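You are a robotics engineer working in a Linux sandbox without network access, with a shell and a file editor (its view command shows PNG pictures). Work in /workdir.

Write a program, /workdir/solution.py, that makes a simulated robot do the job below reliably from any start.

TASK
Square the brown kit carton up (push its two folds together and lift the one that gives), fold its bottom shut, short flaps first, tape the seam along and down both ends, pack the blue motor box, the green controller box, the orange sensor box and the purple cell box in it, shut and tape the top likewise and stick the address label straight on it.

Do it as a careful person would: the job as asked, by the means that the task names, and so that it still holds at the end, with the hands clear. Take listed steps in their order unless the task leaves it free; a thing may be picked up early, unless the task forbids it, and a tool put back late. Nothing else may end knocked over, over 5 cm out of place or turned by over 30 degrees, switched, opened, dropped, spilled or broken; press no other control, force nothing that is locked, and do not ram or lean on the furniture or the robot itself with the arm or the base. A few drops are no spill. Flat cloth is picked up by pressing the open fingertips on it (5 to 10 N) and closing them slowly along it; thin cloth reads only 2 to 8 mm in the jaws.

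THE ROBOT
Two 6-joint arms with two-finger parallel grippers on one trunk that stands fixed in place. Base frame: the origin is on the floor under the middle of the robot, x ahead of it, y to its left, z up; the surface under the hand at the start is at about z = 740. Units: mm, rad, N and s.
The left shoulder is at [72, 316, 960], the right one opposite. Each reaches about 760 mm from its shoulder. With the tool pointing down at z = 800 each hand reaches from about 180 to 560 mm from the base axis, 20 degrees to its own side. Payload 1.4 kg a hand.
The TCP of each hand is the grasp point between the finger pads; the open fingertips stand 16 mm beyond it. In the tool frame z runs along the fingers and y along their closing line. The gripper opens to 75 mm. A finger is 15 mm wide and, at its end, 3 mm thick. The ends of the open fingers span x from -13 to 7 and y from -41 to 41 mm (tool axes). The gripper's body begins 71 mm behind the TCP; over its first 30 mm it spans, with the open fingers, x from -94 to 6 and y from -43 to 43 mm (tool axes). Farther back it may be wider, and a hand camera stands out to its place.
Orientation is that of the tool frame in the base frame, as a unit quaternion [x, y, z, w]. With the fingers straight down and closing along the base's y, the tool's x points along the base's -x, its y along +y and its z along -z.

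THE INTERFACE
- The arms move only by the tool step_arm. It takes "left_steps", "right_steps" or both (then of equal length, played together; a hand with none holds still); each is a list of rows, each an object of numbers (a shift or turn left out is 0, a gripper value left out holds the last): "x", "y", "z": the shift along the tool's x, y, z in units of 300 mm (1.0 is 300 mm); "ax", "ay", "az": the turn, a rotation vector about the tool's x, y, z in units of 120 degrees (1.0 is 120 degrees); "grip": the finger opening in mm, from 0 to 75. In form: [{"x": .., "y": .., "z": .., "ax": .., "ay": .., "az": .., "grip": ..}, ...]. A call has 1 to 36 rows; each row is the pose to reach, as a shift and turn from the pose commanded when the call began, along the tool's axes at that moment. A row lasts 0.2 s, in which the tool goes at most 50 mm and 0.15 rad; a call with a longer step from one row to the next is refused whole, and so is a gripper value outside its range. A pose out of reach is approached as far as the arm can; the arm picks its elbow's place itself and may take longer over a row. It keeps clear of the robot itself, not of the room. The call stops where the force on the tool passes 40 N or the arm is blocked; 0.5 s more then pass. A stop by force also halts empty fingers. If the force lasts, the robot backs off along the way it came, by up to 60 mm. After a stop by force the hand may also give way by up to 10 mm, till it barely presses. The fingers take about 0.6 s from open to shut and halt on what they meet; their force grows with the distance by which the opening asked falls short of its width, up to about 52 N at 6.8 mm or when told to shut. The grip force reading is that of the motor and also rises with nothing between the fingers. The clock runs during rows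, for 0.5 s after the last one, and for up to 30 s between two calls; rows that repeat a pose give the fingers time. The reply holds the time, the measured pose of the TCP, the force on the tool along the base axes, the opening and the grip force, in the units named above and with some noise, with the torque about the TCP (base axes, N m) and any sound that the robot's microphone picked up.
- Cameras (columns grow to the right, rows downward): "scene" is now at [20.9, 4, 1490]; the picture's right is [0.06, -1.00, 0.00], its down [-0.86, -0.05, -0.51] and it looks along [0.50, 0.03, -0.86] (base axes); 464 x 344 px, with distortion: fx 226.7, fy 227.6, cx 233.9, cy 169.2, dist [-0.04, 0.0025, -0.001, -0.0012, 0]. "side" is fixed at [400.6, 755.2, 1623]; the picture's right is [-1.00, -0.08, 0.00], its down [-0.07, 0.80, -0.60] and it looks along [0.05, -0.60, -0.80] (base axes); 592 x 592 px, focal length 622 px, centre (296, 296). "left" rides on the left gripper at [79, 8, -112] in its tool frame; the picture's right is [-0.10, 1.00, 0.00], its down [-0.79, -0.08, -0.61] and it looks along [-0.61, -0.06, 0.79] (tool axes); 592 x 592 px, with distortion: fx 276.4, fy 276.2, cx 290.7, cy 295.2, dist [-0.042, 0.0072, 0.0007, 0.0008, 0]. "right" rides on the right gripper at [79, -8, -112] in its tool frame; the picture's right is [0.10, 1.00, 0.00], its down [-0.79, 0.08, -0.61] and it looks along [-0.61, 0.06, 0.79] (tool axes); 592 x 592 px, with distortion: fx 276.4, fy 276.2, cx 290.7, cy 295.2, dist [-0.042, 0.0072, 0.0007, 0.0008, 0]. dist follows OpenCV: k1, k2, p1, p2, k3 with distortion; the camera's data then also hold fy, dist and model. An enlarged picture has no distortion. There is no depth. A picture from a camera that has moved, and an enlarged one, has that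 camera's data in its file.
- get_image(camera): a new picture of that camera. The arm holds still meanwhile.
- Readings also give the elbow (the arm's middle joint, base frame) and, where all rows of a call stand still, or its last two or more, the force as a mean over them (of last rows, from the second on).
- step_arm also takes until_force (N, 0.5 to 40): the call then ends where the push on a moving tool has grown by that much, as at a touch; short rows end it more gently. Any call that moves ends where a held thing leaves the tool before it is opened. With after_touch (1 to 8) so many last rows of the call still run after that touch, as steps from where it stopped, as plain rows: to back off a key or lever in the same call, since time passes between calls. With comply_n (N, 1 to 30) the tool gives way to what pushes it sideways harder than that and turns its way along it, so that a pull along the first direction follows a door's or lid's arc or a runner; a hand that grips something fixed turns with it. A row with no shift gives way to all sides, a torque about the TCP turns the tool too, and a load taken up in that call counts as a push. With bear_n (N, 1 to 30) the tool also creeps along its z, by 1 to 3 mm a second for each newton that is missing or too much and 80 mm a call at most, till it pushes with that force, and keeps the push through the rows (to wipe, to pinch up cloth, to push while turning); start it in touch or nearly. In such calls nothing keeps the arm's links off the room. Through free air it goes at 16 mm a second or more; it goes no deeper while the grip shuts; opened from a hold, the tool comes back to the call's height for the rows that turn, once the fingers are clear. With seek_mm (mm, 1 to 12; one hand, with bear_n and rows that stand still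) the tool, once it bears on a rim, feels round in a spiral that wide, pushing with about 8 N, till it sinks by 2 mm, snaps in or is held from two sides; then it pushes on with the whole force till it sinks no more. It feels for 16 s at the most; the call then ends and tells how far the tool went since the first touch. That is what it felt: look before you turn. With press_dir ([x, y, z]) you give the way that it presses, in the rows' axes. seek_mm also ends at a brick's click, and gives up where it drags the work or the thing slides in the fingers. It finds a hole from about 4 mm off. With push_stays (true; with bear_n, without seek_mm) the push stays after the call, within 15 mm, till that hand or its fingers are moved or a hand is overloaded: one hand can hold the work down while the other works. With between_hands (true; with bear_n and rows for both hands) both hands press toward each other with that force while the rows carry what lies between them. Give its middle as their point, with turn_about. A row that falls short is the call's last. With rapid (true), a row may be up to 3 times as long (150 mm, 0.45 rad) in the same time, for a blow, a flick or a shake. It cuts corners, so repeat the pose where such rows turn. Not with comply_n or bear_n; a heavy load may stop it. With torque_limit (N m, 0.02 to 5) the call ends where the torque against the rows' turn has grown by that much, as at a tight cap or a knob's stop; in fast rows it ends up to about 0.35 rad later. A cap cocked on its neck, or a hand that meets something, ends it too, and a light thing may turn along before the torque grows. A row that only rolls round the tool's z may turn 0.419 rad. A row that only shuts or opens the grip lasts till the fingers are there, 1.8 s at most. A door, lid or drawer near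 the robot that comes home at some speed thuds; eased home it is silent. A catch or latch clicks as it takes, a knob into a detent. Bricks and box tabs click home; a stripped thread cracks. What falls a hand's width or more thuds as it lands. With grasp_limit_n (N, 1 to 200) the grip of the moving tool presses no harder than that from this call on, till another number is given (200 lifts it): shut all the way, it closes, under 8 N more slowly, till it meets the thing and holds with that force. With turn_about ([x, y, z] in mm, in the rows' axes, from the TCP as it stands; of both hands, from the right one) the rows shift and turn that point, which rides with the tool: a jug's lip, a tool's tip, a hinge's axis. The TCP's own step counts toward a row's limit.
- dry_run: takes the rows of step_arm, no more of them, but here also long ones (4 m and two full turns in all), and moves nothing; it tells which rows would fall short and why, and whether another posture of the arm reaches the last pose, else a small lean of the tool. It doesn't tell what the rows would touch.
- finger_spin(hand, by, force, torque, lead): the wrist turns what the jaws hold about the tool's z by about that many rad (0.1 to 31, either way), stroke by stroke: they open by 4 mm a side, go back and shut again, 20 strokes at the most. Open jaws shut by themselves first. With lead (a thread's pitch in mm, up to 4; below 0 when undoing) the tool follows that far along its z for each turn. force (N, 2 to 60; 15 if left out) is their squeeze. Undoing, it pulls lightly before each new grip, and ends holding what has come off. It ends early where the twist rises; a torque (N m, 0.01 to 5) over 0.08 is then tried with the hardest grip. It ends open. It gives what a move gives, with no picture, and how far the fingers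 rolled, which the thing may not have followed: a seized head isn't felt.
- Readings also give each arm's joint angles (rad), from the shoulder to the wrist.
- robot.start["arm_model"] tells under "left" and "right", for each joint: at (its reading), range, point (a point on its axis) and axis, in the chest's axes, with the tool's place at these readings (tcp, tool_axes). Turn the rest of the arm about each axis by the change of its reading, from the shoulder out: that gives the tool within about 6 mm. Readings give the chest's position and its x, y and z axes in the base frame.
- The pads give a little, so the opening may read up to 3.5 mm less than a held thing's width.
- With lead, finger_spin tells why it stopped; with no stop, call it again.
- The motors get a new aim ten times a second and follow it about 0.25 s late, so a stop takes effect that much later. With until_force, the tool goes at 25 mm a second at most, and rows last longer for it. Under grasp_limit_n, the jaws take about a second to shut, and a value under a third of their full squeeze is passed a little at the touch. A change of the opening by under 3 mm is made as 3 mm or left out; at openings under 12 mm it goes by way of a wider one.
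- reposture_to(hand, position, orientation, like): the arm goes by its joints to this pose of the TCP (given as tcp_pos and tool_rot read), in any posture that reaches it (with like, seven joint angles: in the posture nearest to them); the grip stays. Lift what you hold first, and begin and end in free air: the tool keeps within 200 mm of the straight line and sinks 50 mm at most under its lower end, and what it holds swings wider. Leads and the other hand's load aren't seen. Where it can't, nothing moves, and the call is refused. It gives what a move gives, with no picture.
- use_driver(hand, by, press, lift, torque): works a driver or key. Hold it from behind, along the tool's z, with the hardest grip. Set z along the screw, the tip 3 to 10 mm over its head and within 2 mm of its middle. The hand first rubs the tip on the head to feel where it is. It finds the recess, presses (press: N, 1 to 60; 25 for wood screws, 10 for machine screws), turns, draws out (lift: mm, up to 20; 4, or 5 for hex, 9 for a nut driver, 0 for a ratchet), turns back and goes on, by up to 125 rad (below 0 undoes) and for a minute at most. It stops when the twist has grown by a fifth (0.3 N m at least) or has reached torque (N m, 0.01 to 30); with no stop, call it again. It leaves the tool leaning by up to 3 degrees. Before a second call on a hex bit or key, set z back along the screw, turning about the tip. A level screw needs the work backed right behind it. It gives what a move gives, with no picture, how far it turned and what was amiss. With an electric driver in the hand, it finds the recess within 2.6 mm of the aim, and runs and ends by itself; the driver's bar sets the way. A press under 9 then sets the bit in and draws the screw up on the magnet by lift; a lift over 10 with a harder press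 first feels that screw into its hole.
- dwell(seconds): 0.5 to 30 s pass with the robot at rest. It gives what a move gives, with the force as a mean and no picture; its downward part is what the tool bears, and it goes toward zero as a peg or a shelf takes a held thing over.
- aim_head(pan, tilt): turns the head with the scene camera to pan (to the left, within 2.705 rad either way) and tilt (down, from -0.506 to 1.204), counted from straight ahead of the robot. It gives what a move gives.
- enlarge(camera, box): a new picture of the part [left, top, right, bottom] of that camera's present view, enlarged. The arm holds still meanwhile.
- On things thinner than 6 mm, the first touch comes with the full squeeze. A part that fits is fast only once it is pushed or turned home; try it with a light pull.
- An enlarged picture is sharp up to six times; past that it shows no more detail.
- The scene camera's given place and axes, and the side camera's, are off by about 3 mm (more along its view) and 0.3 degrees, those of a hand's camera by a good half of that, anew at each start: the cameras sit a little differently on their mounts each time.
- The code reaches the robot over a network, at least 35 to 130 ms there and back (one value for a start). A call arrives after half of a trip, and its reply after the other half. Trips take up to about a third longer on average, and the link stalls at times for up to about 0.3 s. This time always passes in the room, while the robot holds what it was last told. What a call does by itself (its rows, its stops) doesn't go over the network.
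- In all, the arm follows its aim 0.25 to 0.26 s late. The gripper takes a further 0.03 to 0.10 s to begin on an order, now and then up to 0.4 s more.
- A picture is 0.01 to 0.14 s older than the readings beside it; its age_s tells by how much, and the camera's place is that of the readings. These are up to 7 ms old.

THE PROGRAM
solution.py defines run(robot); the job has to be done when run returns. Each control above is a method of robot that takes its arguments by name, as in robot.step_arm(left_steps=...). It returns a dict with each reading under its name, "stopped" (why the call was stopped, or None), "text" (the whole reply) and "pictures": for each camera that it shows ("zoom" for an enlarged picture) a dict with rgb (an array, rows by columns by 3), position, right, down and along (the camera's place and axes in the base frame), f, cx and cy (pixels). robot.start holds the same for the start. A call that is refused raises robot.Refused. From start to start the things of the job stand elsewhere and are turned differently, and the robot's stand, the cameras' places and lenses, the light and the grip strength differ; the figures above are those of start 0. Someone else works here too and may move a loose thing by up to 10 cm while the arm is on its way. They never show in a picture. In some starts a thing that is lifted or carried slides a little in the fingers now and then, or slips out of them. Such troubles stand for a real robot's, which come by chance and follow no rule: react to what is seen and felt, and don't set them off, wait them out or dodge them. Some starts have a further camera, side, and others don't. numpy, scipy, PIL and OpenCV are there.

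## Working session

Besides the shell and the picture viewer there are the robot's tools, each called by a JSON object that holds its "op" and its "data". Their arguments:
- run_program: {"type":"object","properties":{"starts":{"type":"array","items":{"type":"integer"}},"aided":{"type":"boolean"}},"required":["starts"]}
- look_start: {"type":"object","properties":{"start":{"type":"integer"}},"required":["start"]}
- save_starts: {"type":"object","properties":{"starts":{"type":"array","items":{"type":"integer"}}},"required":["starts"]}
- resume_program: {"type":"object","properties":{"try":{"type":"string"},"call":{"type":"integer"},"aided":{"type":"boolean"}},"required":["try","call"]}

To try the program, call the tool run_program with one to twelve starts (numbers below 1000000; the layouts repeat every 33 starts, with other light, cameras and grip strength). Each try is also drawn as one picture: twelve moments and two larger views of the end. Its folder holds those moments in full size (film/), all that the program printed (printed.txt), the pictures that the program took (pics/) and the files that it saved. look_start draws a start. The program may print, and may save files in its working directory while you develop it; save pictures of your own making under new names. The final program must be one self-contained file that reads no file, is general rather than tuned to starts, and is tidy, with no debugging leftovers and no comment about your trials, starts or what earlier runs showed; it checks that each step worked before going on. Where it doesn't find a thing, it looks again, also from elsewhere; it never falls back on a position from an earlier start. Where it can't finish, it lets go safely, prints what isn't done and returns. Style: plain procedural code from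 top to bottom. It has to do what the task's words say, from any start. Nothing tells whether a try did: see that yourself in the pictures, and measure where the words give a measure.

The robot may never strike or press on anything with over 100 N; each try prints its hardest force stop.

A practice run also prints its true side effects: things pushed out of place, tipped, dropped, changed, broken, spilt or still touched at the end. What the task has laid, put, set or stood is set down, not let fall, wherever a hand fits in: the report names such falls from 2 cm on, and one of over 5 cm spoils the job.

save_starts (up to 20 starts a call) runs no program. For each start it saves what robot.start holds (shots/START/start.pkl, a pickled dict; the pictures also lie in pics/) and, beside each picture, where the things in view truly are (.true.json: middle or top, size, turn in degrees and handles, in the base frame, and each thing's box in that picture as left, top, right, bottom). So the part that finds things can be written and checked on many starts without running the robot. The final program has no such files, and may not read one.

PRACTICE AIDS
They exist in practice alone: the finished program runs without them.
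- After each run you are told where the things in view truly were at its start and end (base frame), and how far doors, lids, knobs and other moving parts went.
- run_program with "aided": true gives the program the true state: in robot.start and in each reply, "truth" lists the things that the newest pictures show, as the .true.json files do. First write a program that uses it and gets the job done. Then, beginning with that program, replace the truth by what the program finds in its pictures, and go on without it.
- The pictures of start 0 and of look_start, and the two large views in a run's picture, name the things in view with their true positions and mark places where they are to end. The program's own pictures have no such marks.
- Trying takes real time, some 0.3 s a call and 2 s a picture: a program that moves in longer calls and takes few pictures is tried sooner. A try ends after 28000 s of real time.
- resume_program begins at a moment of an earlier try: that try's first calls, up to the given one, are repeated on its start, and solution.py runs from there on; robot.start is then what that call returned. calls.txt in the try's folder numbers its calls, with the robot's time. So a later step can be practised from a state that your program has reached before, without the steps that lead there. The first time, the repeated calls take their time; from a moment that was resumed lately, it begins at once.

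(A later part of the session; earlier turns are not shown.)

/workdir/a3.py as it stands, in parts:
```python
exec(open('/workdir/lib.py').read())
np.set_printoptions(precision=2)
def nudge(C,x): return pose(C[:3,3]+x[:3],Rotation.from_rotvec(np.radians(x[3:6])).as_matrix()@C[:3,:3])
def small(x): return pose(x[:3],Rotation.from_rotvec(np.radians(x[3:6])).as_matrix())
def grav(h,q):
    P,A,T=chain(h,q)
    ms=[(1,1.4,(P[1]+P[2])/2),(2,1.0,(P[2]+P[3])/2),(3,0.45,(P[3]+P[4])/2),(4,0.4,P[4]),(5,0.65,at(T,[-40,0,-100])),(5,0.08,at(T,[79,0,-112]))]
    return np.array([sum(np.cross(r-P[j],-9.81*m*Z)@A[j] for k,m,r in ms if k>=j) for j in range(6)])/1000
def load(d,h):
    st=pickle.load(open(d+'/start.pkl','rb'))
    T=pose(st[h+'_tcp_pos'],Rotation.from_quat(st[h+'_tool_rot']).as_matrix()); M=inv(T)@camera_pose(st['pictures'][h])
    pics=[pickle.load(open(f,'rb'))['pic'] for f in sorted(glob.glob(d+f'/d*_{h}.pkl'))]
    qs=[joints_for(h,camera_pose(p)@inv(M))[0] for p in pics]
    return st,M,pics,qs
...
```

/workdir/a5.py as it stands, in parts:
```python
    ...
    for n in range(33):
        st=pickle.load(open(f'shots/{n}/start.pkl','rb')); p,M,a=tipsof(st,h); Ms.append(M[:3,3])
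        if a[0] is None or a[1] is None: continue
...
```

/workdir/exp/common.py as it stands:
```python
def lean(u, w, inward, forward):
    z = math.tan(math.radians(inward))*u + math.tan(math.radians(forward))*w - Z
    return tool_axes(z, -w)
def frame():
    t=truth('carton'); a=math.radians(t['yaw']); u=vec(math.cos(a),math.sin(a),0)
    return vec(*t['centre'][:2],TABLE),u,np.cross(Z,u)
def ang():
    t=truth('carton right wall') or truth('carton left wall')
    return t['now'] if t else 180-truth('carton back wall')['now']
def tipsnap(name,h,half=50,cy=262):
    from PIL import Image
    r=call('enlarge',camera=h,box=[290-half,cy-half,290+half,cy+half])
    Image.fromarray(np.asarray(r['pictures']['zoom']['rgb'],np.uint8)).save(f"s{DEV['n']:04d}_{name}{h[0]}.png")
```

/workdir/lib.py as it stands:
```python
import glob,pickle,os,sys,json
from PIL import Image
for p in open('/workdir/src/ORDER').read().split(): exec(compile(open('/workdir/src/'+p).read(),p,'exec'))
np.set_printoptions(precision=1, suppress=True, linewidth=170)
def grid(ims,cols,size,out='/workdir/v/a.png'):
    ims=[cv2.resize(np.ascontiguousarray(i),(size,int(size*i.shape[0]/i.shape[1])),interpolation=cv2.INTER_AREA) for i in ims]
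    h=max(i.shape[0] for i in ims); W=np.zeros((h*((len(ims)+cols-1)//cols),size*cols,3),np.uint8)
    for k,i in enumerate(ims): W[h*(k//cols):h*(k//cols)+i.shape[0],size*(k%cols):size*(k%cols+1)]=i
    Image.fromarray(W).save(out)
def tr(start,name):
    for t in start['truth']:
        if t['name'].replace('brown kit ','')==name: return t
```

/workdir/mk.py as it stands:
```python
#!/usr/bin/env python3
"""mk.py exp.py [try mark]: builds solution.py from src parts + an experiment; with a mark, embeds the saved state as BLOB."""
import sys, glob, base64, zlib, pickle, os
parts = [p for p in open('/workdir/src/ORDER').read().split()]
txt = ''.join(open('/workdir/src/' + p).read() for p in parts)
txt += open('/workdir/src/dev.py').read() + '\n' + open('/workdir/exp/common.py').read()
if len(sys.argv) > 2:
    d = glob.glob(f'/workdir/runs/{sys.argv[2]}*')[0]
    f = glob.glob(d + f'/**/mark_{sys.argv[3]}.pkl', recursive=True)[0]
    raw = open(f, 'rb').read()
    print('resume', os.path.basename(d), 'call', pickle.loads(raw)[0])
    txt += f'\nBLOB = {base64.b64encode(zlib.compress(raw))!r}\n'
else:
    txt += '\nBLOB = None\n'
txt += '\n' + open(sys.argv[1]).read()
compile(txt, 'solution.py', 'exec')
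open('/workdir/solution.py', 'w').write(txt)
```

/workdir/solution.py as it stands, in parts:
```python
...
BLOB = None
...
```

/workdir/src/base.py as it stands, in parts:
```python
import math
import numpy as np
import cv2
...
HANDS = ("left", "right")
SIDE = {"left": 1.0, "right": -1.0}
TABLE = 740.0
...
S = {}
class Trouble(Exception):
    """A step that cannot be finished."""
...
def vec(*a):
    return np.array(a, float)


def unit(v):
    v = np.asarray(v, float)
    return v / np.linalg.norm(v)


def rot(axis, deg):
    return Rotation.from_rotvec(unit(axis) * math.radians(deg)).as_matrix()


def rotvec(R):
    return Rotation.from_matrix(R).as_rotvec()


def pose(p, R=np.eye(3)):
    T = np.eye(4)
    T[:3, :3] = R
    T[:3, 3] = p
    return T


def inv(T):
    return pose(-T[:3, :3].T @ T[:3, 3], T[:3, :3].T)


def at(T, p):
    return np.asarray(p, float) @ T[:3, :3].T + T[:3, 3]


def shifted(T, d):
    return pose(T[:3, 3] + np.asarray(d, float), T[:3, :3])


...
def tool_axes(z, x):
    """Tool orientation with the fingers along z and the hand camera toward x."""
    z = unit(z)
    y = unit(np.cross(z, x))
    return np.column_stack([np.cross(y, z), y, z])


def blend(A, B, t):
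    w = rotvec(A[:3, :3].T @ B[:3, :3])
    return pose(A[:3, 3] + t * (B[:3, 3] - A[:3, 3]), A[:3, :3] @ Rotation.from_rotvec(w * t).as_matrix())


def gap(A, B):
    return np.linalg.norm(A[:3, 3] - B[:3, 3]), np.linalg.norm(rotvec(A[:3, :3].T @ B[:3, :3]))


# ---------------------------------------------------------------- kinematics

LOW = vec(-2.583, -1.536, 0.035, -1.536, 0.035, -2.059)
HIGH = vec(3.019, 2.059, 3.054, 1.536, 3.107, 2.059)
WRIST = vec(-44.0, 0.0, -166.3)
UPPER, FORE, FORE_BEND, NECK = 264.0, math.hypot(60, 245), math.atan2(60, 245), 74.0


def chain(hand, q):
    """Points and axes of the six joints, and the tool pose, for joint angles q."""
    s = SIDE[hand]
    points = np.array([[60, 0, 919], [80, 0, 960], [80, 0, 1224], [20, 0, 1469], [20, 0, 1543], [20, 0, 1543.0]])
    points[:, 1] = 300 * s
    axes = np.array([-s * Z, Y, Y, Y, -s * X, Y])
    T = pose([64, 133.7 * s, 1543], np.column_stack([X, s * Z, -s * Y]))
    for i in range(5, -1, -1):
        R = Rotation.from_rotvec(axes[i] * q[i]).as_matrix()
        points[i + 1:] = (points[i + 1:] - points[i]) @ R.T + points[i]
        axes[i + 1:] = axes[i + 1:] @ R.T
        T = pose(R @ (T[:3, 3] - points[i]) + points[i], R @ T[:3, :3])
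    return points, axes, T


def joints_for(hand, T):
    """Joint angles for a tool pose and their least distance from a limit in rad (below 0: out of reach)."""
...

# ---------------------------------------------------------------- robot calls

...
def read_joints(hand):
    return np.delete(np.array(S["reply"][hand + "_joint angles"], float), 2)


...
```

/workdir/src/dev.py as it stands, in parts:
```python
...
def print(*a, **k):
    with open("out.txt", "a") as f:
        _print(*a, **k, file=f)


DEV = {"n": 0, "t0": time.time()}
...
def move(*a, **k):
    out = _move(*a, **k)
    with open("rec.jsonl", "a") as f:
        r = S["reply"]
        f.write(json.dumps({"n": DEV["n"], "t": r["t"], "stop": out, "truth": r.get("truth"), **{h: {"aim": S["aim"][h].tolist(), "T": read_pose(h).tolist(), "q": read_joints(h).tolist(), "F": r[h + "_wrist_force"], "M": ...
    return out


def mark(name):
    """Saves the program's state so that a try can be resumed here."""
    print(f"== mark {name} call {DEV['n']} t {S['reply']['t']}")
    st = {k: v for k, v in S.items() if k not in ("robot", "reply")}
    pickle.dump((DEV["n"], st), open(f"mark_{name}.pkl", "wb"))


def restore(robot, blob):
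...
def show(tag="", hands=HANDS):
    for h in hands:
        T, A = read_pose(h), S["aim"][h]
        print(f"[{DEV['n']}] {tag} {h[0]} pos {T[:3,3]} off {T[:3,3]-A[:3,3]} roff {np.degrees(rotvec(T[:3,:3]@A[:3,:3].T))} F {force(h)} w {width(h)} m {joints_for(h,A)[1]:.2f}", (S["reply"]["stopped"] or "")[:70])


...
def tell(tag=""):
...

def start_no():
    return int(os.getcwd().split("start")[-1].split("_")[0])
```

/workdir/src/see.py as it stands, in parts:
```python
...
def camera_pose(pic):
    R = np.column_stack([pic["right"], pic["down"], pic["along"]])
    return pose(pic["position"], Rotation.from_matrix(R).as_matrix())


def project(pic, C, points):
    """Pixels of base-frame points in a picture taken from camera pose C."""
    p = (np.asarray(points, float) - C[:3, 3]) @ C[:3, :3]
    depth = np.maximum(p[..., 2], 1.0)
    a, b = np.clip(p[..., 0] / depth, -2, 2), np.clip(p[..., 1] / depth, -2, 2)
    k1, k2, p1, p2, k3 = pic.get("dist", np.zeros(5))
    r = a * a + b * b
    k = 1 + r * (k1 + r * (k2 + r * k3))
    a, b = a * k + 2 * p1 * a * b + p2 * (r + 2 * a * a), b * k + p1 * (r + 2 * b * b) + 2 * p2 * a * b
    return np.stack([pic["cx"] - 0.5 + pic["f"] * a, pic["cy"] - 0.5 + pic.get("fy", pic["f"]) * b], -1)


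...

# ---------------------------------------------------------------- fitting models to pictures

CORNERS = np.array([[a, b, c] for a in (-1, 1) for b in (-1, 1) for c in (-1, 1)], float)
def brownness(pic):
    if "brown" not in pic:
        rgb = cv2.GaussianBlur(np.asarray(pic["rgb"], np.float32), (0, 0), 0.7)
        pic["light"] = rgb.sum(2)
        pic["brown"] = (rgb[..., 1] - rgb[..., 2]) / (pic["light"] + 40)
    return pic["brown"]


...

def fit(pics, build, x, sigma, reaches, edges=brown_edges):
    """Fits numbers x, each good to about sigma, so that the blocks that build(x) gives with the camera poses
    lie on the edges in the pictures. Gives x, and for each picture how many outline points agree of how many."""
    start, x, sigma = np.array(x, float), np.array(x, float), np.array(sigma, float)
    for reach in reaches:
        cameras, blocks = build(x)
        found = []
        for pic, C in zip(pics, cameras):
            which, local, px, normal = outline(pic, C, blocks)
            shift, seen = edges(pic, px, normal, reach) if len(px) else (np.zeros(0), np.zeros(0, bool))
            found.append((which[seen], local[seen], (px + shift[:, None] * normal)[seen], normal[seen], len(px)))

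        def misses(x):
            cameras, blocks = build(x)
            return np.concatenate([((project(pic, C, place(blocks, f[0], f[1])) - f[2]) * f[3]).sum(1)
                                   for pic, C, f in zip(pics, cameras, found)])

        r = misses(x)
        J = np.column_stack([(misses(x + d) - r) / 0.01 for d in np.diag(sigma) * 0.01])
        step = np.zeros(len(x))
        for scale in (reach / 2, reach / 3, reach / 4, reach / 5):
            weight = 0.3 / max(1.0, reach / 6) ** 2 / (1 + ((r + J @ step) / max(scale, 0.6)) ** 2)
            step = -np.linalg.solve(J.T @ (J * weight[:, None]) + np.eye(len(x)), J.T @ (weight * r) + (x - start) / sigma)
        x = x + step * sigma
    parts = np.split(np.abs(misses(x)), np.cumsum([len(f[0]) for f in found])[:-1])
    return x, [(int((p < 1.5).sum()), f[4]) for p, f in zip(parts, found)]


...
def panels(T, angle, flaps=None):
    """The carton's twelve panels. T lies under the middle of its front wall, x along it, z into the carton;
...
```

```bash
cd /workdir; cp src/base.py v/base_old.py; python3 - <<'E'
s=open('src/base.py').read()
head=s[:s.index('# ---------------------------------------------------------------- kinematics')]
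head=head.replace('''def rot(axis, deg):
    return Rotation.from_rotvec(unit(axis) * math.radians(deg)).as_matrix()
''','''def spin(w):
    """The rotation by a rotation vector in rad."""
    return cv2.Rodrigues(np.asarray(w, float))[0]


def rot(axis, deg):
    return spin(unit(axis) * math.radians(deg))
''').replace("A[:3, :3] @ Rotation.from_rotvec(w * t).as_matrix())","A[:3, :3] @ spin(w * t))").replace('''def shifted(T, d):''','''def nudge(x):
    """A small change of pose from three shifts in mm and three turns in degrees."""
    return pose(x[:3], spin(np.radians(x[3:6])))


def shifted(T, d):''')
kin=s[s.index('# ---------------------------------------------------------------- kinematics'):s.index('# ---------------------------------------------------------------- robot calls')]
kin=kin.replace("Rotation.from_rotvec(axes[i] * q[i]).as_matrix()","spin(axes[i] * q[i])")
kin=kin.replace('''NECK = 264.0, math.hypot(60, 245), math.atan2(60, 245), 74.0
''','''NECK = 264.0, math.hypot(60, 245), math.atan2(60, 245), 74.0
TIP = vec(-3.0, 0.0, 16.0)
STIFF = vec(80, 80, 80, 10, 11, 10)
FLEX = np.radians([0.06, 0.06, 0.06, 0.5, 0.5, 0.5])
''')
new=head+kin+'''def weight_torque(hand, q):
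    """What the arm's own weight does to each joint, in N m."""
    points, axes, T = chain(hand, q)
    centres = np.vstack([points[1], (points[1:4] + points[2:5]) / 2, points[4], at(T, [-27, 0, -101])])
    weights = vec(0, 13.7, 9.8, 4.4, 3.9, 7.2)
    total = np.cumsum(weights[::-1])[::-1]
    levers = np.cumsum((centres * weights[:, None])[::-1], 0)[::-1] - total[:, None] * points
    return (axes[:, 1] * levers[:, 0] - axes[:, 0] * levers[:, 1]) / 1000


def true_pose(hand, q, error=None):
    """Where the tool truly is at motor angles q; error holds the joints' zero errors and the arm's base error."""
    error = S["error"][hand] if error is None else error
    base = pose([60, 300 * SIDE[hand], 920])
    T = chain(hand, q + np.radians(error[:6]) + FLEX * weight_torque(hand, q))[2]
    return base @ nudge(error[6:12]) @ inv(base) @ T


def motor_joints(hand, T):
    """Motor angles that put the tool truly at T, and their least distance from a limit."""
    error = S["error"][hand]
    base = pose([60, 300 * SIDE[hand], 920])
    q, margin = joints_for(hand, base @ inv(nudge(error[6:12])) @ inv(base) @ T)
    q = q - np.radians(error[:6]) - FLEX * weight_torque(hand, q)
    straight = 1 - math.cos(max(0.0, q[2] - FORE_BEND) / 2)
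    return q, min(margin, (q - LOW).min(), (HIGH - q).min(), straight * 3.4)


def reach_margin(hand, poses):
    return min(motor_joints(hand, T)[1] for T in poses)


def joint_path(hand, A, B):
    """Poses from A to B along which the joints turn evenly."""
    a, b = motor_joints(hand, A)[0], motor_joints(hand, B)[0]
    n = max(1, math.ceil(np.abs(b - a).max() / 0.3))
    return [true_pose(hand, a + (b - a) * i / n) for i in range(1, n)] + [B]


def tip_pose(point, R, tip=TIP):
    return pose(np.asarray(point, float) - R @ tip, R)


def pressing(hand, T, push, point=TIP):
    """The pose to command so that the soft arm rests at T while it exerts push (N) at a point of the tool."""
    q = motor_joints(hand, T)[0]
    points, axes, _ = chain(hand, q)
    torque = (axes * np.cross(at(T, point) - points, np.asarray(push, float))).sum(1) / 1000
    return true_pose(hand, q + torque * (1 / STIFF + FLEX))


# ---------------------------------------------------------------- moving

def begin(robot):
    S["robot"] = robot
    S["reply"] = robot.start
    S["error"] = {h: np.zeros(12) for h in HANDS}
    S["sent"] = {h: read_pose(h) for h in HANDS}
    S["aim"] = {h: where(h) for h in HANDS}


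def read_pose(hand):
    r = S["reply"]
    return pose(r[hand + "_tcp_pos"], Rotation.from_quat(r[hand + "_tool_rot"]).as_matrix())


def under_load(hand, q):
    """Motor angles q with the give of the links under what the hand is pressing on."""
    return q - FLEX * STIFF * (joints_for(hand, S["sent"][hand])[0] - q)


def where(hand):
    return true_pose(hand, under_load(hand, joints_for(hand, read_pose(hand))[0]))


def force(hand):
    return np.array(S["reply"][hand + "_wrist_force"], float)


def width(hand):
    return S["reply"][hand + "_width"]


def call(name, **args):
    r = getattr(S["robot"], name)(**args)
    if "left_tcp_pos" in r:
        S["reply"] = r
    return r


def row_for(start, T, grip):
    D = inv(start) @ T
    row = dict(zip(("x", "y", "z"), map(float, D[:3, 3] / 300)))
    row.update(zip(("ax", "ay", "az"), map(float, rotvec(D[:3, :3]) / math.radians(120))))
    if grip is not None:
        row["grip"] = float(grip)
    return row


def move(paths, speed=200.0, turn=0.68, grips=None, hold=0, **options):
    """Takes the hands through their lists of poses together; tells why it stopped early, or None."""
    paths = {h: ([p] if isinstance(p, np.ndarray) and p.ndim == 2 else list(p)) for h, p in paths.items()}
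    grips = grips or {}
    for h in grips:
        paths.setdefault(h, [S["aim"][h]])
    last = {h: S["aim"][h] for h in paths}
    aims = []
    for k in range(max(len(p) for p in paths.values())):
        goal = {h: p[min(k, len(p) - 1)] for h, p in paths.items()}
        gaps = [gap(last[h], goal[h]) for h in paths]
        n = max(1, math.ceil(max(max(d / speed, a / turn) for d, a in gaps) / 0.2 - 1e-6))
        aims += [{h: blend(last[h], goal[h], (i + 1) / n) for h in paths} for i in range(n)]
        last = goal
    aims += [last] * hold
    if speed > 225 or turn > 0.7:
        options["rapid"] = True
    rows = []
    for aim in aims:
        solved = {h: motor_joints(h, T) for h, T in aim.items()}
        for h, (q, margin) in solved.items():
            if margin < 0:
                raise Trouble(f"the {h} hand can't reach {aim[h][:3, 3].round()} with joints {np.degrees(q).round()}")
        rows.append({h: chain(h, q)[2] for h, (q, margin) in solved.items()})
    first = 0
    while first < len(rows):
        end = first + 1
        while end < min(len(rows), first + 36) and all(gap(S["sent"][h], T)[1] < 2.0 for h, T in rows[end].items()):
            end += 1
        steps = {h + "_steps": [row_for(S["sent"][h], row[h], grips.get(h)) for row in rows[first:end]] for h in paths}
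        reply = call("step_arm", **steps, **options)
        if reply["stopped"] or "as far as the arm can" in reply["text"]:
            for h in paths:
                S["sent"][h] = read_pose(h)
                S["aim"][h] = where(h)
            return reply["stopped"] or "out of reach"
        S["sent"].update(rows[end - 1])
        S["aim"].update(aims[end - 1])
        first = end
    return None


def travel(goals, **options):
    """A quick move through free air, by the joints."""
    return move({h: joint_path(h, S["aim"][h], T) for h, T in goals.items()}, speed=350, turn=1.2, **options)


def settle(goals, within=1.5, tries=2):
    """Makes up for the joints' friction till the fingertips are at their goals."""
    for _ in range(tries):
        off = {h: at(T, TIP) - at(where(h), TIP) for h, T in goals.items()}
        paths = {h: shifted(S["aim"][h], d * min(1.0, 8 / np.linalg.norm(d))) for h, d in off.items() if np.linalg.norm(d) > within}
        if not paths:
            return
        move(paths)
'''
open('src/base.py','w').write(new)
s=open('src/see.py').read()
s=s.replace('''def project(pic, C, points):''','''def picture(camera, points=None):
    """A new picture with its camera's true pose under "C"; with points, an enlargement round them."""
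    if points is None:
        pic = dict(call("get_image", camera=camera)["pictures"][camera])
    else:
        whole = S["lens"][camera]
        C = where(camera) @ S["mount"][camera] if camera in HANDS else whole["C"]
        px = project(whole, C, points)
        h, w = whole["rgb"].shape[:2]
        middle, half = (px.min(0) + px.max(0)) / 2, min(0.5, max(1 / 12, (np.ptp(px, axis=0) / (w, h)).max() / 2)) * vec(w, h)
        middle = np.clip(middle, half, (w, h) - half)
        box = [int(round(v)) for v in (*(middle - half), *(middle + half))]
        pic = dict(call("enlarge", camera=camera, box=box)["pictures"]["zoom"])
    if camera in HANDS:
        pic["q"] = under_load(camera, joints_for(camera, camera_pose(pic) @ inv(S["given mount"][camera]))[0])
        pic["C"] = true_pose(camera, pic["q"]) @ S["mount"][camera]
    else:
        pic["C"] = camera_pose(pic) @ S["mount"][camera]
    if points is None:
        S["lens"][camera] = pic
    return pic


def project(pic, C, points):''')
s=s.replace('''# ---------------------------------------------------------------- fitting''','''def plan_view(pic, image, height, area, step=2.0):
    """An image of a picture laid out on a level plane: rows go along x, columns along y."""
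    x, y = np.meshgrid(np.arange(area[0], area[1], step), np.arange(area[2], area[3], step), indexing="ij")
    px = project(pic, pic["C"], np.stack([x, y, np.full_like(x, height)], -1)).astype(np.float32)
    return cv2.remap(np.asarray(image, np.float32), px[..., 0], px[..., 1], cv2.INTER_LINEAR)


def find_rectangle(pic, likeness, height, size, yaws, area, step=2.0, rim=8.0):
    """The best place and turn for a level rectangle that is alike inside and unlike round it, and its score."""
    view = plan_view(pic, likeness, height, area, step)
    n = int((np.hypot(*size) / 2 + 2 * rim) / step)
    x, y = np.meshgrid(np.arange(-n, n + 1) * step, np.arange(-n, n + 1) * step, indexing="ij")
    best = None, -1.0
    for yaw in yaws:
        c, s = math.cos(math.radians(yaw)), math.sin(math.radians(yaw))
        out = np.maximum(np.abs(c * x + s * y) - size[0] / 2, np.abs(c * y - s * x) - size[1] / 2)
        inside, ring = np.clip(0.5 - out / step, 0, 1), np.clip(0.5 - (out - rim) / step, 0, 1)
        ring = ring - inside
        score = cv2.filter2D(view, -1, inside / inside.sum() - 0.5 * ring / ring.sum(), borderType=cv2.BORDER_CONSTANT)
        i, j = np.unravel_index(score.argmax(), score.shape)
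        if score[i, j] > best[1]:
            best = pose([area[0] + i * step, area[2] + j * step, height], rot(Z, yaw)), float(score[i, j])
    return best


# ---------------------------------------------------------------- fitting''')
open('src/see.py','w').write(s)
E
cat > src/cal.py <<'E'


# ---------------------------------------------------------------- learning where the hands truly are

PARK = {h: pose([230, 440 * SIDE[h], 960], tool_axes(-Z, -X)) for h in HANDS}


def on_table(x):
    return pose([x[0], x[1], TABLE], rot(Z, x[2]))


def table_numbers(T):
    return vec(T[0, 3], T[1, 3], math.degrees(math.atan2(T[1, 0], T[0, 0])))


def find_flat_carton():
    """The pose of the flat carton, and the picture that shows it."""
    for pan, tilt in ((0.0, 1.04), (0.2, 0.95), (-0.2, 1.15)):
        call("aim_head", pan=pan, tilt=tilt)
        pic = picture("scene")
        brown = np.clip((brownness(pic) - 0.04) / 0.04, 0, 1)
        T, score = find_rectangle(pic, brown, TABLE + 9, (370, 250), range(-135, -44, 3), (150, 800, -450, 450), 4.0, 12.0)
        if score < 0.6:
            continue
        pic = picture("scene", at(T, CORNERS * (215, 160, 0)))
        x, agree = fit([pic], lambda x: ([pic["C"]], list(panels(on_table(x), 2).values())),
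                       table_numbers(T @ pose([-75, 0, 0])), (15, 15, 4), (14, 8, 5, 3))
        if agree[0][0] > 0.3 * agree[0][1]:
            return on_table(x), pic
    raise Trouble("I can't find the flat carton")


def viewpoints(hand, target, count):
    """Poses in widely different postures from which the hand's camera sees a point."""
    s, choices = SIDE[hand], []
    for back in (-0.3, 0.1, 0.5, 0.9):
        for out in (0.5, 0.9, 1.3):
            for roll in range(0, 360, 20):
                way = unit([-back, s * out, 1])
                R = tool_axes(-way, rot(Z, roll) @ X) @ rot(Y, 22)
                T = pose(target + 310 * way - R @ vec(79, 0, -112), R)
                q, margin = motor_joints(hand, T)
                body = at(T, [[0, 41, 16], [0, -41, 16], [100, 0, -112], [-94, 0, -90], WRIST])
                if margin > 0.15 and body[:, 2].min() > 850 and (s * body[:, 1]).min() > 50 and 190 < body[:, 0].min() and body[:, 0].max() < 570:
                    choices.append((q * (1, 1, 1, 1, 1.5, 0.6), T))
    if len(choices) < count:
        raise Trouble("the carton is out of the hands' sight")
    chosen = [min(choices, key=lambda c: c[0][5])]
    while len(chosen) < count:
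        chosen.append(max(choices, key=lambda c: min(np.linalg.norm(c[0] - d[0]) for d in chosen)))
    return [T for _, T in sorted(chosen, key=lambda c: c[0][5])]


def fingertip_pixel(light, guess):
    u, v = np.int32(np.round(guess))
    big = cv2.resize(light[v - 16:v + 24, u - 16:u + 16], None, fx=4, fy=4, interpolation=cv2.INTER_CUBIC)
    dark, bright = np.percentile(big[-24:], 15), np.median(big[:40])
    parts = cv2.connectedComponents(np.uint8(big < (dark + bright) / 2))[1]
    rows, columns = np.nonzero(parts == np.bincount(parts[-1], parts[-1] > 0).argmax())
    if bright < 1.5 * dark + 20 or rows.min() < 4:
        return guess
    return vec(u - 16.4 + columns[rows < rows.min() + 6].mean() / 4, v - 16.5 + rows.min() / 4)


def camera_mount(hand, pics):
    """Where the camera sits on the hand, from where it sees the open fingertips."""
    M, tips = S["given mount"][hand], np.array([[6.2, -39.15, 16], [6.2, 39.15, 16]])
    light = np.sort([np.asarray(p["rgb"], np.float32).sum(2) for p in pics], 0)[-2]
    guess = project(pics[0], M, tips)
    seen = np.array([fingertip_pixel(light, g) for g in guess])
    J = np.column_stack([(project(pics[0], shifted(M, d), tips) - guess).ravel() for d in np.eye(3)])
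    return shifted(M, np.linalg.solve(J.T @ J + np.eye(3) * 0.05, J.T @ (seen - guess).ravel()))


def solve_errors(carton, scene, pics):
    """Fits the arms' errors, the head camera's error and the carton's place to the pictures of the carton."""
    mounts = {h: camera_mount(h, pics[h]) for h in HANDS}
    arm = [1.0, 1.5, 1.5, 3.5, 2.5, 3.5, 10, 10, 7, 0.4, 0.4, 0.05] + [0.7] * 3 + [0.17] * 3

    def mount(hand, x):
        return pose(TIP) @ nudge(x[12:18]) @ pose(-TIP) @ mounts[hand]

    def cameras(hand, x):
        return [true_pose(hand, p["q"], x[:12]) @ mount(hand, x) for p in pics[hand]]

    flat = list(panels(carton, 2).values())
    first = [fit(pics[h], lambda x: (cameras(h, x), flat), np.zeros(18), arm, (40, 30, 20, 12, 8))[0] for h in HANDS]
    x, agree = fit([scene] + pics["left"] + pics["right"],
                   lambda x: ([scene["C"] @ nudge(x[3:9])] + cameras("left", x[9:27]) + cameras("right", x[27:]),
                              list(panels(on_table(x), 2).values())),
                   np.r_[table_numbers(carton), np.zeros(42)], [8, 8, 2, 3, 3, 6, 0.3, 0.3, 0.3] + arm * 2, (6, 4, 3, 3),
                   np.r_[table_numbers(carton), np.zeros(6), first[0], first[1]])
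    good = np.array([a > 0.3 * n for a, n in agree[1:]])
    if min(part.mean() for part in np.split(good, 2)) < 0.7:
        return None
    S["mount"]["scene"] = S["mount"]["scene"] @ nudge(x[3:9])
    S["lens"]["scene"]["C"] = camera_pose(S["lens"]["scene"]) @ S["mount"]["scene"]
    for h, part in zip(HANDS, (x[9:27], x[27:])):
        S["error"][h], S["mount"][h] = part[:12], mount(h, part)
        S["aim"][h] = true_pose(h, joints_for(h, S["sent"][h])[0])
    return on_table(x)


def calibrate():
    """Looks at the flat carton with every camera; gives the carton's pose."""
    start = S["robot"].start["pictures"]
    S["given mount"] = {h: inv(read_pose(h)) @ camera_pose(start[h]) for h in HANDS}
    S["mount"] = dict(S["given mount"], scene=np.eye(4))
    S["lens"] = {h: start[h] for h in HANDS}
    for _ in range(3):
        travel(PARK, grips={h: 75 for h in HANDS})
        carton, scene = find_flat_carton()
        views = {h: viewpoints(h, at(carton, [75, 0, 0]), 5) for h in HANDS}
        pics = {h: [] for h in HANDS}
        for k in range(5):
            travel({h: views[h][k] for h in HANDS}, hold=2)
            for h in HANDS:
                pics[h].append(picture(h))
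        note("calibration", (carton, scene, pics))
        carton = solve_errors(carton, scene, pics)
        if carton is not None:
            return carton
    raise Trouble("the hands' cameras don't agree on where the carton is")
E
python3 - <<'E'
s=open('/workdir/src/see.py').read()
s=s.replace("def fit(pics, build, x, sigma, reaches, edges=brown_edges):","def fit(pics, build, x, sigma, reaches, guess=None, edges=brown_edges):").replace("start, x, sigma = np.array(x, float), np.array(x, float),","start, x, sigma = np.array(x, float), np.array(x if guess is None else guess, float),")
open('/workdir/src/see.py','w').write(s)
s=open('/workdir/src/dev.py').read()
s=s.replace('"T": read_pose(h).tolist(), "q": read_joints(h).tolist(),','"T": where(h).tolist(),')
s=s.replace('T, A = read_pose(h), S["aim"][h]','T, A = where(h), S["aim"][h]').replace("pos {T[:3,3]} off {T[:3,3]-A[:3,3]}","tip {at(T,TIP)} off {at(T,TIP)-at(A,TIP)}").replace("joints_for(h,A)","motor_joints(h,A)")
s=s.replace('''def start_no():''','''def note(name, thing):
    pickle.dump((thing, {k: v for k, v in S.items() if k != "robot"}, DEV.get("truth")), open(f"n{DEV['n']:04d}_{name}.pkl", "wb"))


def start_no():''')
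s=s.replace('''    st = {k: v for k, v in S.items() if k not in ("robot", "reply")}
''','''    st = {k: v for k, v in S.items() if k not in ("robot", "reply")}
    st["lens"] = {c: dict({k: v for k, v in p.items() if k not in ("brown", "light")}, rgb=np.zeros(p["rgb"].shape, np.uint8)) for c, p in st.get("lens", {}).items()}
''')
open('/workdir/src/dev.py','w').write(s)
E
echo "base.py see.py cal.py" > src/ORDER
cat > exp/c2.py <<'E'
def run(robot):
    begin(robot)
    T=calibrate()
    print('carton',table_numbers(T)); tell(); print(S['error'])
    S['carton']=T
    mark('cal')
    o,u,w=T[:3,3],T[:3,0],T[:3,1]
    travel(PARK,grips={h:0 for h in HANDS})
    for h,(pu,pw,ti,tf) in (('left',(-100,-60,30,0)),('left',(0,0,0,30)),('right',(200,-60,-30,0)),('right',(150,0,0,30))):
        hz={-100:7.3,0:10.8}.get(pu,12.2)
        P=tip_pose(o+pu*u+pw*w+hz*Z,lean(u,w,ti,tf))
        travel({h:shifted(P,40*Z)}); move({h:pressing(h,P,-6*Z)},speed=60); print(h,'miss',at(where(h),TIP)-at(P,TIP),force(h))
        move({h:shifted(P,60*Z)})
        if pu==0: travel({h:PARK[h]})
E
./mk.py exp/c2.py; cat > a10.py <<'E'
exec(open('/workdir/lib.py').read())
import time
S['error']={h:np.zeros(12) for h in HANDS}
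q=vec(.5,.6,1.4,.9,1.9,.4)
exec(open('a3.py').read().split("def load")[0].split('\n',2)[2].replace('def nudge','def nudge2'))
print(grav('left',q),weight_torque('left',q)); print(grav('right',q),weight_torque('right',q))
t=time.time()
for n in range(33):
    st=pickle.load(open(f'shots/{n}/start.pkl','rb')); pic=dict(st['pictures']['scene']); pic['C']=camera_pose(pic)
    c=json.load(open(glob.glob(f'shots/{n}/pics/*scene*.true.json')[0]))['things']; c=[x for x in c if x['name']=='brown kit carton']
    brown = np.clip((brownness(pic) - 0.04) / 0.04, 0, 1)
    T, score = find_rectangle(pic, brown, TABLE + 9, (370, 250), range(-135, -44, 3), (150, 800, -450, 450), 4.0, 12.0)
    x=table_numbers(T@pose([-75,0,0]))
    try: v=[len(viewpoints(h,at(T,[0,0,-9]),5)) for h in HANDS]
    except Trouble as e: v=e
    print(n,round(score,2),c and x-np.r_[c[0]['centre'][:2],c[0]['yaw']],v,end=' | ')
print(time.time()-t)
E
python3 a10.py
```

```text
[ 0.  10.1  5.3  0.2 -0.1  0. ] [-0.  10.1  5.3  0.2 -0.1  0. ]
[ 0.  10.1  5.3  0.2 -0.1  0. ] [ 0.  10.1  5.3  0.2 -0.1  0. ]
0 0.54 [-4.4  1.4  0. ] the carton is out of the hands' sight | 1 0.44 [] the carton is out of the hands' sight | 2 0.47 [ 50.4 218.4  -7. ] the carton is out of the hands' sight | 3 0.93 [-9.4  2.4  1. ] [5, 5] | 4 0.51 [-19.8 212.6   1. ] the carton is out of the hands' sight | 5 0.84 [-1.1 -1.1 -1. ] the carton is out of the hands' sight | 6 0.55 [ -7. 239.  -2.] the carton is out of the hands' sight | 7 0.82 [-6.2  0.6  1. ] the carton is out of the hands' sight | 8 0.54 [-0.7 -3.9  0. ] [5, 5] | 9 0.73 [-2.1 -1.1 -1. ] the carton is out of the hands' sight | 10 0.83 [2.6 6.4 1. ] [5, 5] | 11 0.49 [-6.3 -1.9  2. ] [5, 5] | 12 0.91 [-9. -1.  0.] the carton is out of the hands' sight | 13 0.9 [-1. -3.  0.] the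 carton is out of the hands' sight | 14 0.54 [-8.9  0.   1. ] the carton is out of the hands' sight | 15 0.5 [ 0.5 -1.5 -2. ] the carton is out of the hands' sight | 16 0.38 [ -4.2 -11.4  -0. ] [5, 5] | 17 0.66 [-3.9  2.9 -1. ] [5, 5] | 18 0.44 [-11.9   2.    0. ] the carton is out of the hands' sight | 19 0.54 [-3.  3.  0.] the carton is out of the hands' sight | 20 0.81 [-1.5  5.5  0. ] the carton is out of the hands' sight | 21 0.43 [-5.1  4.9  2. ] the carton is out of the hands' sight | 22 0.49 [-14.9 194.9   0. ] the carton is out of the hands' sight | 23 0.86 [-6.9  1.9  2. ] the carton is out of the hands' sight | 24 0.57 [-31.7 182.1   6. ] the carton is out of the hands' sight | 25 0.89 [-0.8 -5.4  0. ] the carton is out of the hands' sight | 26 0.37 [-9.4 -6.6  2. ] the carton is out of the hands' sight | 27 0.81 [ 4.9 -4.1  2. ] [5, 5] | 28 0.8 [-1.8 -0.7  0. ] the carton is out of the hands' sight | 29 0.8 [-1.6 -2.6  2. ] the carton is out of the hands' sight | 30 0.53 [-11.  -5.   0.] the carton is out of the hands' sight | 31 0.54 [  6.9 236.9  -3. ] the carton is out of the hands' sight | 32 0.72 [-3.1 -0.1  1. ] the carton is out of the hands' sight | 7.187632083892822
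```

```bash
cd /workdir; python3 - <<'E'
s=open('src/cal.py').read()
a=s.index('    for back in (-0.3'); b=s.index('    if len(choices) < count')
s=s[:a]+'''    for x, y, z, roll in itertools.product((220, 300, 380, 460), (150, 230, 310), (960, 1030), range(0, 360, 20)):
        eye = vec(x, s * y, z)
        R = tool_axes(target - eye, rot(Z, roll) @ X) @ rot(Y, 25)
        T = pose(eye - R @ vec(79, 0, -112), R)
        q, margin = motor_joints(hand, T)
        body = at(T, [[0, 41, 16], [0, -41, 16], [100, 0, -112], [-94, 0, -90], WRIST])
        clear = body[:, 2].min() > 845 and (s * body[:, 1]).min() > 35 and 185 < body[:, 0].min() and body[:, 0].max() < 570
        if margin > 0.15 and clear and np.linalg.norm(target - eye) < 450:
            choices.append((q * (1, 1, 1, 1, 1.5, 0.6), T))
'''+s[b:]
open('src/cal.py','w').write(s)
s=open('src/base.py').read().replace('import math\n','import itertools\nimport math\n',1)
open('src/base.py','w').write(s)
E
cat > a10.py <<'E'
exec(open('/workdir/lib.py').read())
S['error']={h:np.zeros(12) for h in HANDS}
for c in ((320,-120),(530,-120),(530,80),(320,80),(450,0)):
    for h in HANDS:
        v=viewpoints(h,vec(*c,740),5); print(c,h,*[np.degrees(motor_joints(h,T)[0]).round().astype(int) for T in v])
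E
python3 a10.py; ./mk.py exp/c2.py
```

```text
(320, -120) left [  19   19   99   55   54 -103] [ 42 -25 155   5  78 -81] [  9  19 123  44  32  -1] [ 8 45 91 67 22 84] [ 14   3 155 -12  29  97]
(320, -120) right [  12   28   90   75   72 -109] [ 48 -17 142  36 104 -92] [43 20 98 69 98  4] [-9 35 94 78 50 92] [  7 -31 161  22  63 109]
(530, -120) left [  32   10  160  -55   84 -108] [ 24  10 130  -7  71 -94] [ 19  31  81  47  62 -57] [ 11  24 124  -4  36  55] [ 7 46 86 32 25 83]
(530, -120) right [  30  -28  163   -7  108 -104] [ 38  25  85  61 113  -5] [-30  17 139  20  23  27] [-15  55  64  77  35  46] [  4  -7 150  -8  63 103]
(530, 80) left [  57    8  147  -17  138 -108] [ 25  39  63  68  92 -56] [ 18  -7 134  18  85 -46] [-16  43  92  51  26  76] [  6 -25 166 -15  61 103]
(530, 80) right [  24    2  126    7   77 -108] [ 49   1 165 -48 111 -91] [ 22  35  63  67  72 -57] [-2 53 73 62 20 56] [  9  17 160 -55  41  89]
(320, 80) left [  14   -2  129   43   66 -107] [ 60   2 127  41 111 -80] [42 18 99 65 92  2] [  6 -13 150  24  54  86] [-19  29 106  74  39 104]
(320, 80) right [  16  -39  160   19   58 -102] [ 22  21  82  72  65 -98] [ 45 -16 124  48  84 -35] [ 7 45 89 71 27 83] [ -7   0 166  -4  18 100]
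(450, 0) left [  11    5  109   44   67 -108] [  60   -2  147   -5  123 -100] [ 44   6 105  51  97   2] [-4 51 78 72 29 60] [-12  -4 160  -5  26  85]
(450, 0) right [  11    5  109   44   67 -108] [  60   -2  147   -5  123 -100] [ 44   6 105  51  97   2] [-4 51 78 72 29 60] [-12  -4 160  -5  26  85]
```

```bash
cd /workdir; sed -i 's/if margin > 0.15 and clear and np.linalg.norm(target - eye) < 450:/if margin > 0.15 and q[1] > 0.1 and q[2] < 2.3 and clear and np.linalg.norm(target - eye) < 450:/' src/cal.py; python3 a10.py | cut -c1-150; ./mk.py exp/c2.py
```

```text
(320, -120) left [  19   19   99   55   54 -103] [ 10  41  93  71  33 -16] [ 17   8 123  43  44 -13] [ 8 45 91 67 22 84] [  9  32 115  36  21  88]
(320, -120) right [  12   28   90   75   72 -109] [ 60   6 126  45 115 -79] [-18  35 103  78  46  17] [ 27  14 106  63  82  26] [-24  16 128  57  40  
(530, -120) left [ 24  10 130  -7  71 -94] [ 19  31  81  47  62 -57] [ 4 47 75 60 32  0] [ 11  24 124  -4  36  55] [ 7 46 86 32 25 83]
(530, -120) right [  16    8  115   28   87 -103] [  9  46  62  67  71 -49] [ 38  25  85  61 113  -5] [-15  55  64  77  35  46] [  3  10 130   6  62 1
(530, 80) left [ 28  16 106  31  98 -91] [-21  10 130  35  34   3] [17 43 58 73 77 18] [ 12  13 120  17  69  41] [-16  43  92  51  26  76]
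(530, 80) right [ 25  11 128  -4  74 -94] [ 22  35  63  67  72 -57] [17 17 99 42 56 26] [-2 53 73 62 20 56] [ -4  30 130  -8  19  63]
(320, 80) left [  37   29   81   78   89 -103] [ 32  10 119  44  79 -88] [-17  19 117  72  45  -2] [ 26  13 108  59  75  25] [-23  16 130  55  35 101]
(320, 80) right [  20   22   95   60   57 -102] [ 18  26  86  77  53 -24] [ 12  14 123  43  40  -5] [  0  34 107  69  27  22] [ -4  33 108  60  23 103
(450, 0) left [ 24  15 114  25  73 -95] [  2  44  70  79  48 -38] [ -8   6 125  47  42 -19] [34 24 84 61 85 -6] [-15  43  96  66  21  76]
(450, 0) right [ 24  15 114  25  73 -95] [  2  44  70  79  48 -38] [ -8   6 125  47  42 -19] [34 24 84 61 85 -6] [-15  43  96  66  21  76]
```

{"op": "run_program", "data": {"starts": [45,34], "aided": true}}

```text
start 45: the program ran to its end; ended at 51 s after 36 calls; force stops 0; side effects: none; picture: runs/015_start45/film.png
truly, at the start (base frame, mm): brown kit carton middle [479.0, 34.0, 742.0], turned -90.0 degrees; blue motor box middle [431.0, 501.0, 762.0], turned -42.0 degrees; brown kit carton inside top [435.0, 34.0, 818.0], turned -90.0 degrees; green controller box middle [499.0, 429.0, 759.0], turned -49.0 degrees; orange sensor box middle [354.0, 425.0, 760.0], turned -51.0 degrees; purple cell box middle [424.0, 353.0, 759.0], turned -40.0 degrees; address label middle [529.0, -450.0, 815.0], turned -90.0 degrees; red tape gun middle [476.0, -295.0, 769.0], turned 0.0 degrees; label feeder middle [555.0, -450.0, 777.0], turned -90.0 degrees; brown kit carton right bottom flap middle [394.0, -151.0, 744.0], turned to -0.0 degrees (shut 90.0, open 0.0); order board middle [425.0, 425.0, 744.0], turned -45.0 degrees; brown kit carton back bottom flap middle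 [390.0, -116.0, 751.0], turned to 0.0 degrees (shut 90.0, open 0.0); brown kit carton right wall middle [479.0, -151.0, 744.0], turned to 2.0 degrees (shut 90.0, open 0.0); brown kit carton back wall middle [479.0, -116.0, 751.0], turned to 178.0 degrees (shut 90.0, open 0.0); brown kit carton back top flap middle [568.0, -116.0, 751.0], turned to 0.0 degrees (shut 90.0, open 0.0)
truly, at the end (base frame, mm): brown kit carton middle [480.0, 34.0, 742.0], turned -90.0 degrees; blue motor box middle [431.0, 501.0, 762.0], turned -42.0 degrees; brown kit carton inside top [435.0, 34.0, 818.0], turned -90.0 degrees; green controller box middle [499.0, 429.0, 759.0], turned -49.0 degrees; orange sensor box middle [354.0, 425.0, 760.0], turned -51.0 degrees; purple cell box middle [424.0, 353.0, 759.0], turned -40.0 degrees; address label middle [529.0, -450.0, 815.0], turned -90.0 degrees; brown kit carton back wall middle [479.0, -116.0, 751.0], turned to 178.0 degrees (shut 90.0, open 0.0); brown kit carton back bottom flap middle [390.0, -115.0, 751.0], turned to 0.4 degrees (shut 90.0, open 0.0); brown kit carton back top flap middle [568.0, -116.0, 751.0], turned to 0.0 degrees (shut 90.0, open 0.0); red tape gun middle [476.0, -295.0, 769.0], turned 0.0 degrees; brown kit carton front bottom flap middle [391.0, 35.0, 742.0], turned to 0.0 degrees (shut 90.0, open 0.0); brown kit carton front top flap middle [569.0, 34.0, 742.0], turned to 0.0 degrees (shut 90.0, open 0.0); brown kit carton left wall middle [480.0, 69.0, 748.0], turned to 2.0 degrees (shut 90.0, open 0.0); brown kit carton left bottom flap middle [395.0, 70.0, 748.0], turned to 0.3 degrees (shut 90.0, open 0.0); brown kit carton left top flap middle [565.0, 69.0, 748.0], turned to -0.0 degrees (shut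 90.0, open 0.0)
truly, parts that move: brown kit carton right bottom flap turns from 90 (shut) to 0 (open) degrees: -0 at the start, -0 to -0 on the way, 0 at the end; brown kit carton back bottom flap turns from 90 (shut) to 0 (open) degrees: 0 at the start, 0 to 0.4 on the way, 0.4 at the end; brown kit carton right wall turns from 90 (shut) to 0 (open) degrees: 2 at the start, 2 to 2 on the way, 2 at the end; brown kit carton back wall turns from 90 (shut) to 0 (open) degrees: 178 at the start, 178 to 178 on the way, 178 at the end; brown kit carton back top flap turns from 90 (shut) to 0 (open) degrees: 0 at the start, 0 to 0 on the way, 0 at the end; brown kit carton left bottom flap turns from 90 (shut) to 0 (open) degrees: 0 at the start, 0 to 0.4 on the way, 0.3 at the end; brown kit carton left wall turns from 90 (shut) to 0 (open) degrees: 2 at the start, 2 to 2 on the way, 2 at the end; brown kit carton left top flap turns from 90 (shut) to 0 (open) degrees: 0 at the start, 0 to 0 on the way, -0 at the end

start 34: the program ran to its end; ended at 46 s after 35 calls; force stops 0; side effects: none; picture: runs/015_start34/film.png
truly, at the start (base frame, mm): brown kit carton middle [475.0, 76.0, 742.0], turned -90.0 degrees; blue motor box middle [459.0, 272.0, 762.0], turned 161.0 degrees; brown kit carton inside top [430.0, 76.0, 818.0], turned -90.0 degrees; green controller box middle [367.0, 312.0, 759.0], turned 154.0 degrees; orange sensor box middle [499.0, 372.0, 760.0], turned 152.0 degrees; purple cell box middle [407.0, 411.0, 759.0], turned 163.0 degrees; address label middle [529.0, -417.0, 815.0], turned -76.0 degrees; brown kit carton back bottom flap middle [385.0, -74.0, 751.0], turned to 0.0 degrees (shut 90.0, open 0.0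); brown kit carton front bottom flap middle [386.0, 76.0, 742.0], turned to 0.0 degrees (shut 90.0, open 0.0); brown kit carton left bottom flap middle [390.0, 111.0, 748.0], turned to 0.0 degrees (shut 90.0, open 0.0); brown kit carton back wall middle [474.0, -74.0, 751.0], turned to 178.0 degrees (shut 90.0, open 0.0); order board middle [434.0, 344.0, 744.0], turned 158.0 degrees; brown kit carton left wall middle [475.0, 111.0, 748.0], turned to 2.0 degrees (shut 90.0, open 0.0); brown kit carton back top flap middle [563.0, -74.0, 751.0], turned to 0.0 degrees (shut 90.0, open 0.0); red tape gun middle [480.0, -248.0, 769.0], turned -2.0 degrees; brown kit carton front top flap middle [563.0, 76.0, 742.0], turned to 0.0 degrees (shut 90.0, open 0.0)
truly, at the end (base frame, mm): brown kit carton middle [475.0, 76.0, 742.0], turned -90.0 degrees; blue motor box middle [459.0, 272.0, 762.0], turned 161.0 degrees; brown kit carton inside top [430.0, 76.0, 818.0], turned -90.0 degrees; green controller box middle [367.0, 312.0, 759.0], turned 154.0 degrees; orange sensor box middle [499.0, 372.0, 760.0], turned 152.0 degrees; purple cell box middle [407.0, 411.0, 759.0], turned 163.0 degrees; address label middle [529.0, -417.0, 815.0], turned -76.0 degrees; brown kit carton back wall middle [474.0, -74.0, 751.0], turned to 178.0 degrees (shut 90.0, open 0.0); brown kit carton back bottom flap middle [385.0, -74.0, 751.0], turned to 0.4 degrees (shut 90.0, open 0.0); brown kit carton back top flap middle [563.0, -75.0, 751.0], turned to -0.0 degrees (shut 90.0, open 0.0); red tape gun middle [480.0, -248.0, 769.0], turned -2.0 degrees; brown kit carton front bottom flap middle [386.0, 76.0, 742.0], turned to 0.0 degrees (shut 90.0, open 0.0); brown kit carton front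 top flap middle [564.0, 75.0, 742.0], turned to 0.0 degrees (shut 90.0, open 0.0); brown kit carton left wall middle [475.0, 111.0, 748.0], turned to 2.0 degrees (shut 90.0, open 0.0); brown kit carton left bottom flap middle [390.0, 111.0, 748.0], turned to 0.3 degrees (shut 90.0, open 0.0); brown kit carton left top flap middle [560.0, 110.0, 748.0], turned to 0.0 degrees (shut 90.0, open 0.0)
truly, parts that move: brown kit carton back bottom flap turns from 90 (shut) to 0 (open) degrees: 0 at the start, 0 to 0.4 on the way, 0.4 at the end; brown kit carton front bottom flap turns from 90 (shut) to 0 (open) degrees: 0 at the start, 0 to 0 on the way, 0 at the end; brown kit carton left bottom flap turns from 90 (shut) to 0 (open) degrees: 0 at the start, 0 to 0.3 on the way, 0.3 at the end; brown kit carton back wall turns from 90 (shut) to 0 (open) degrees: 178 at the start, 178 to 178 on the way, 178 at the end; brown kit carton left wall turns from 90 (shut) to 0 (open) degrees: 2 at the start, 2 to 2 on the way, 2 at the end; brown kit carton back top flap turns from 90 (shut) to 0 (open) degrees: 0 at the start, 0 to 0 on the way, -0 at the end; brown kit carton front top flap turns from 90 (shut) to 0 (open) degrees: 0 at the start, 0 to 0 on the way, 0 at the end; brown kit carton left top flap turns from 90 (shut) to 0 (open) degrees: 0 at the start, 0 to 0 on the way, 0 at the end
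```

```bash
cd /workdir; cat runs/015_start*/out.txt; ls runs/015_start45; tail -1 runs/015_start45/log.txt | cut -c1-100
```

```text
carton [476.9  74.2 -90.2]
[21]  carton ([475.0, 76.0, 742.0], -90.0, 0) bw=178.0 lw=2.0 rw=2.0
{'left': array([ 0.1, -0.9,  1.2, -0.2,  0.1, -7.2,  7.9, -6.7,  2.6,  0.5, -0.4, -0. ]), 'right': array([-0.1, -0.8, -0. ,  4. ,  0.5, -1. , 19.2,  3.7, -2.4, -0.1, -0.4, -0. ])}
== mark cal call 21 t 19.6
left miss [-2.4  5.8  2.5] [1.4 0.2 7.1]
left miss [-13.4   6.7   6.3] [-3.5  1.1 11.7]
right miss [-7.2 -7.  -0.3] [-1.3 -1.2  7. ]
right miss [-13.6  -8.    5.2] [-2.  -0.6 15.3]
carton [481.6  36.4 -89.9]
[21]  carton ([479.0, 34.0, 742.0], -90.0, 0) bw=178.0 lw=2.0 rw=2.0
{'left': array([-0.8, -0.8,  1.2,  2.3, -2.1,  2.2, 16.4,  3.9, -0.6,  0.4, -0.7,  0. ]), 'right': array([  0. ,  -1.1,   0.3,  -3.6,  -0.4,   1.5, -10.3,   2.1,   3.7,  -0.3,  -0. ,   0. ])}
== mark cal call 21 t 21.9
left miss [-7.5  5.8  1.4] [-3.4  1.5  7.2]
left miss [-14.1   6.6   6.6] [-3.   1.4 12.2]
right miss [-2.2 -5.   0.6] [-0.2 -2.2  8.2]
right miss [-13.   -4.7   7.1] [-4.5 -0.2 13.5]
calls.txt
film
film.png
log.txt
mark_cal.pkl
n0021_calibration.pkl
out.txt
pics
printed.txt
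rec.jsonl
solution.py
#36 step_arm {'right_steps': 3} real 166.1 stopped=None | t: 50.5 | left_tcp_pos: [227.6, 450.4, 961
```

```bash
cd /workdir; cat > exp/e6.py <<'E'
def axes():
    T=S['carton']; return T[:3,3],T[:3,0],T[:3,1]
def refit(angle=2):
    T=S['carton']; pic=picture('scene',at(T,CORNERS*(215,160,0)+(75,0,0)))
    x,ag=fit([pic],lambda x:([pic['C']],list(panels(on_table(x),angle).values())),table_numbers(T),(15,15,4),(20,14,8,5,3))
    S['carton']=on_table(x); print('refit',x,ag); DEV['truth']=DEV['truth']; tell()
def run(robot):
    restore(robot,BLOB)
    o,u,w=axes()
    P=tip_pose(o+140*u+12*Z,lean(u,w,0,0))
    travel({'left':PARK['left'],'right':shifted(P,40*Z)},grips={h:0 for h in HANDS})
    P=tip_pose(o+268*u+3*Z,lean(u,w,0,0))
    move({'right':[shifted(P,30*Z),P,shifted(P,-100*u)]},speed=100); show('slid',['right'])
    move({'right':[shifted(P,-85*u),shifted(P,-85*u+80*Z)]}); travel({'right':PARK['right']})
    S['carton']=shifted(S['carton'],-88*u); refit()
    mark('slid')
    o,u,w=axes()
    for tl,tr,hr in [(35,35,6.5),(35,35,4.5),(35,35,8.5)]:
        L=tip_pose(o-120*u, lean(u,w,tl,0)); R=tip_pose(o+266*u+hr*Z, lean(u,w,-tr,0))
        travel({'left':shifted(L,25*Z),'right':shifted(R,25*Z)})
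        move({'left':shifted(L,-5*Z),'right':R},speed=60); settle({'right':R},0.8)
        print('variant',tl,tr,hr); show('set')
        bias=S['aim']['right'][:3,3]-R[:3,3]
        L=shifted(L,9*u);R=shifted(R,-5*u+bias*Z)
        for f,up in ((3,0),(15,0),(28,0),(33,8)):
            st=move({'left':pressing('left',L,f*u-4*Z),'right':pressing('right',shifted(R,up*Z),-f*u)},speed=70); show(f'push{f} {up}')
            if f>20: tipsnap(f'p{f}','right'); tell()
            if f==28: tipsnap(f'p{f}','left')
            if st or ang()>8: break
        if ang()>8: break
        move({'left':[L,shifted(L,-10*u+10*Z)],'right':[R,shifted(R,10*u+10*Z)]},speed=100)
    mark('end')
E
./mk.py exp/e6.py 015_start45 cal
```

```text
resume 015_start45 call 21
```

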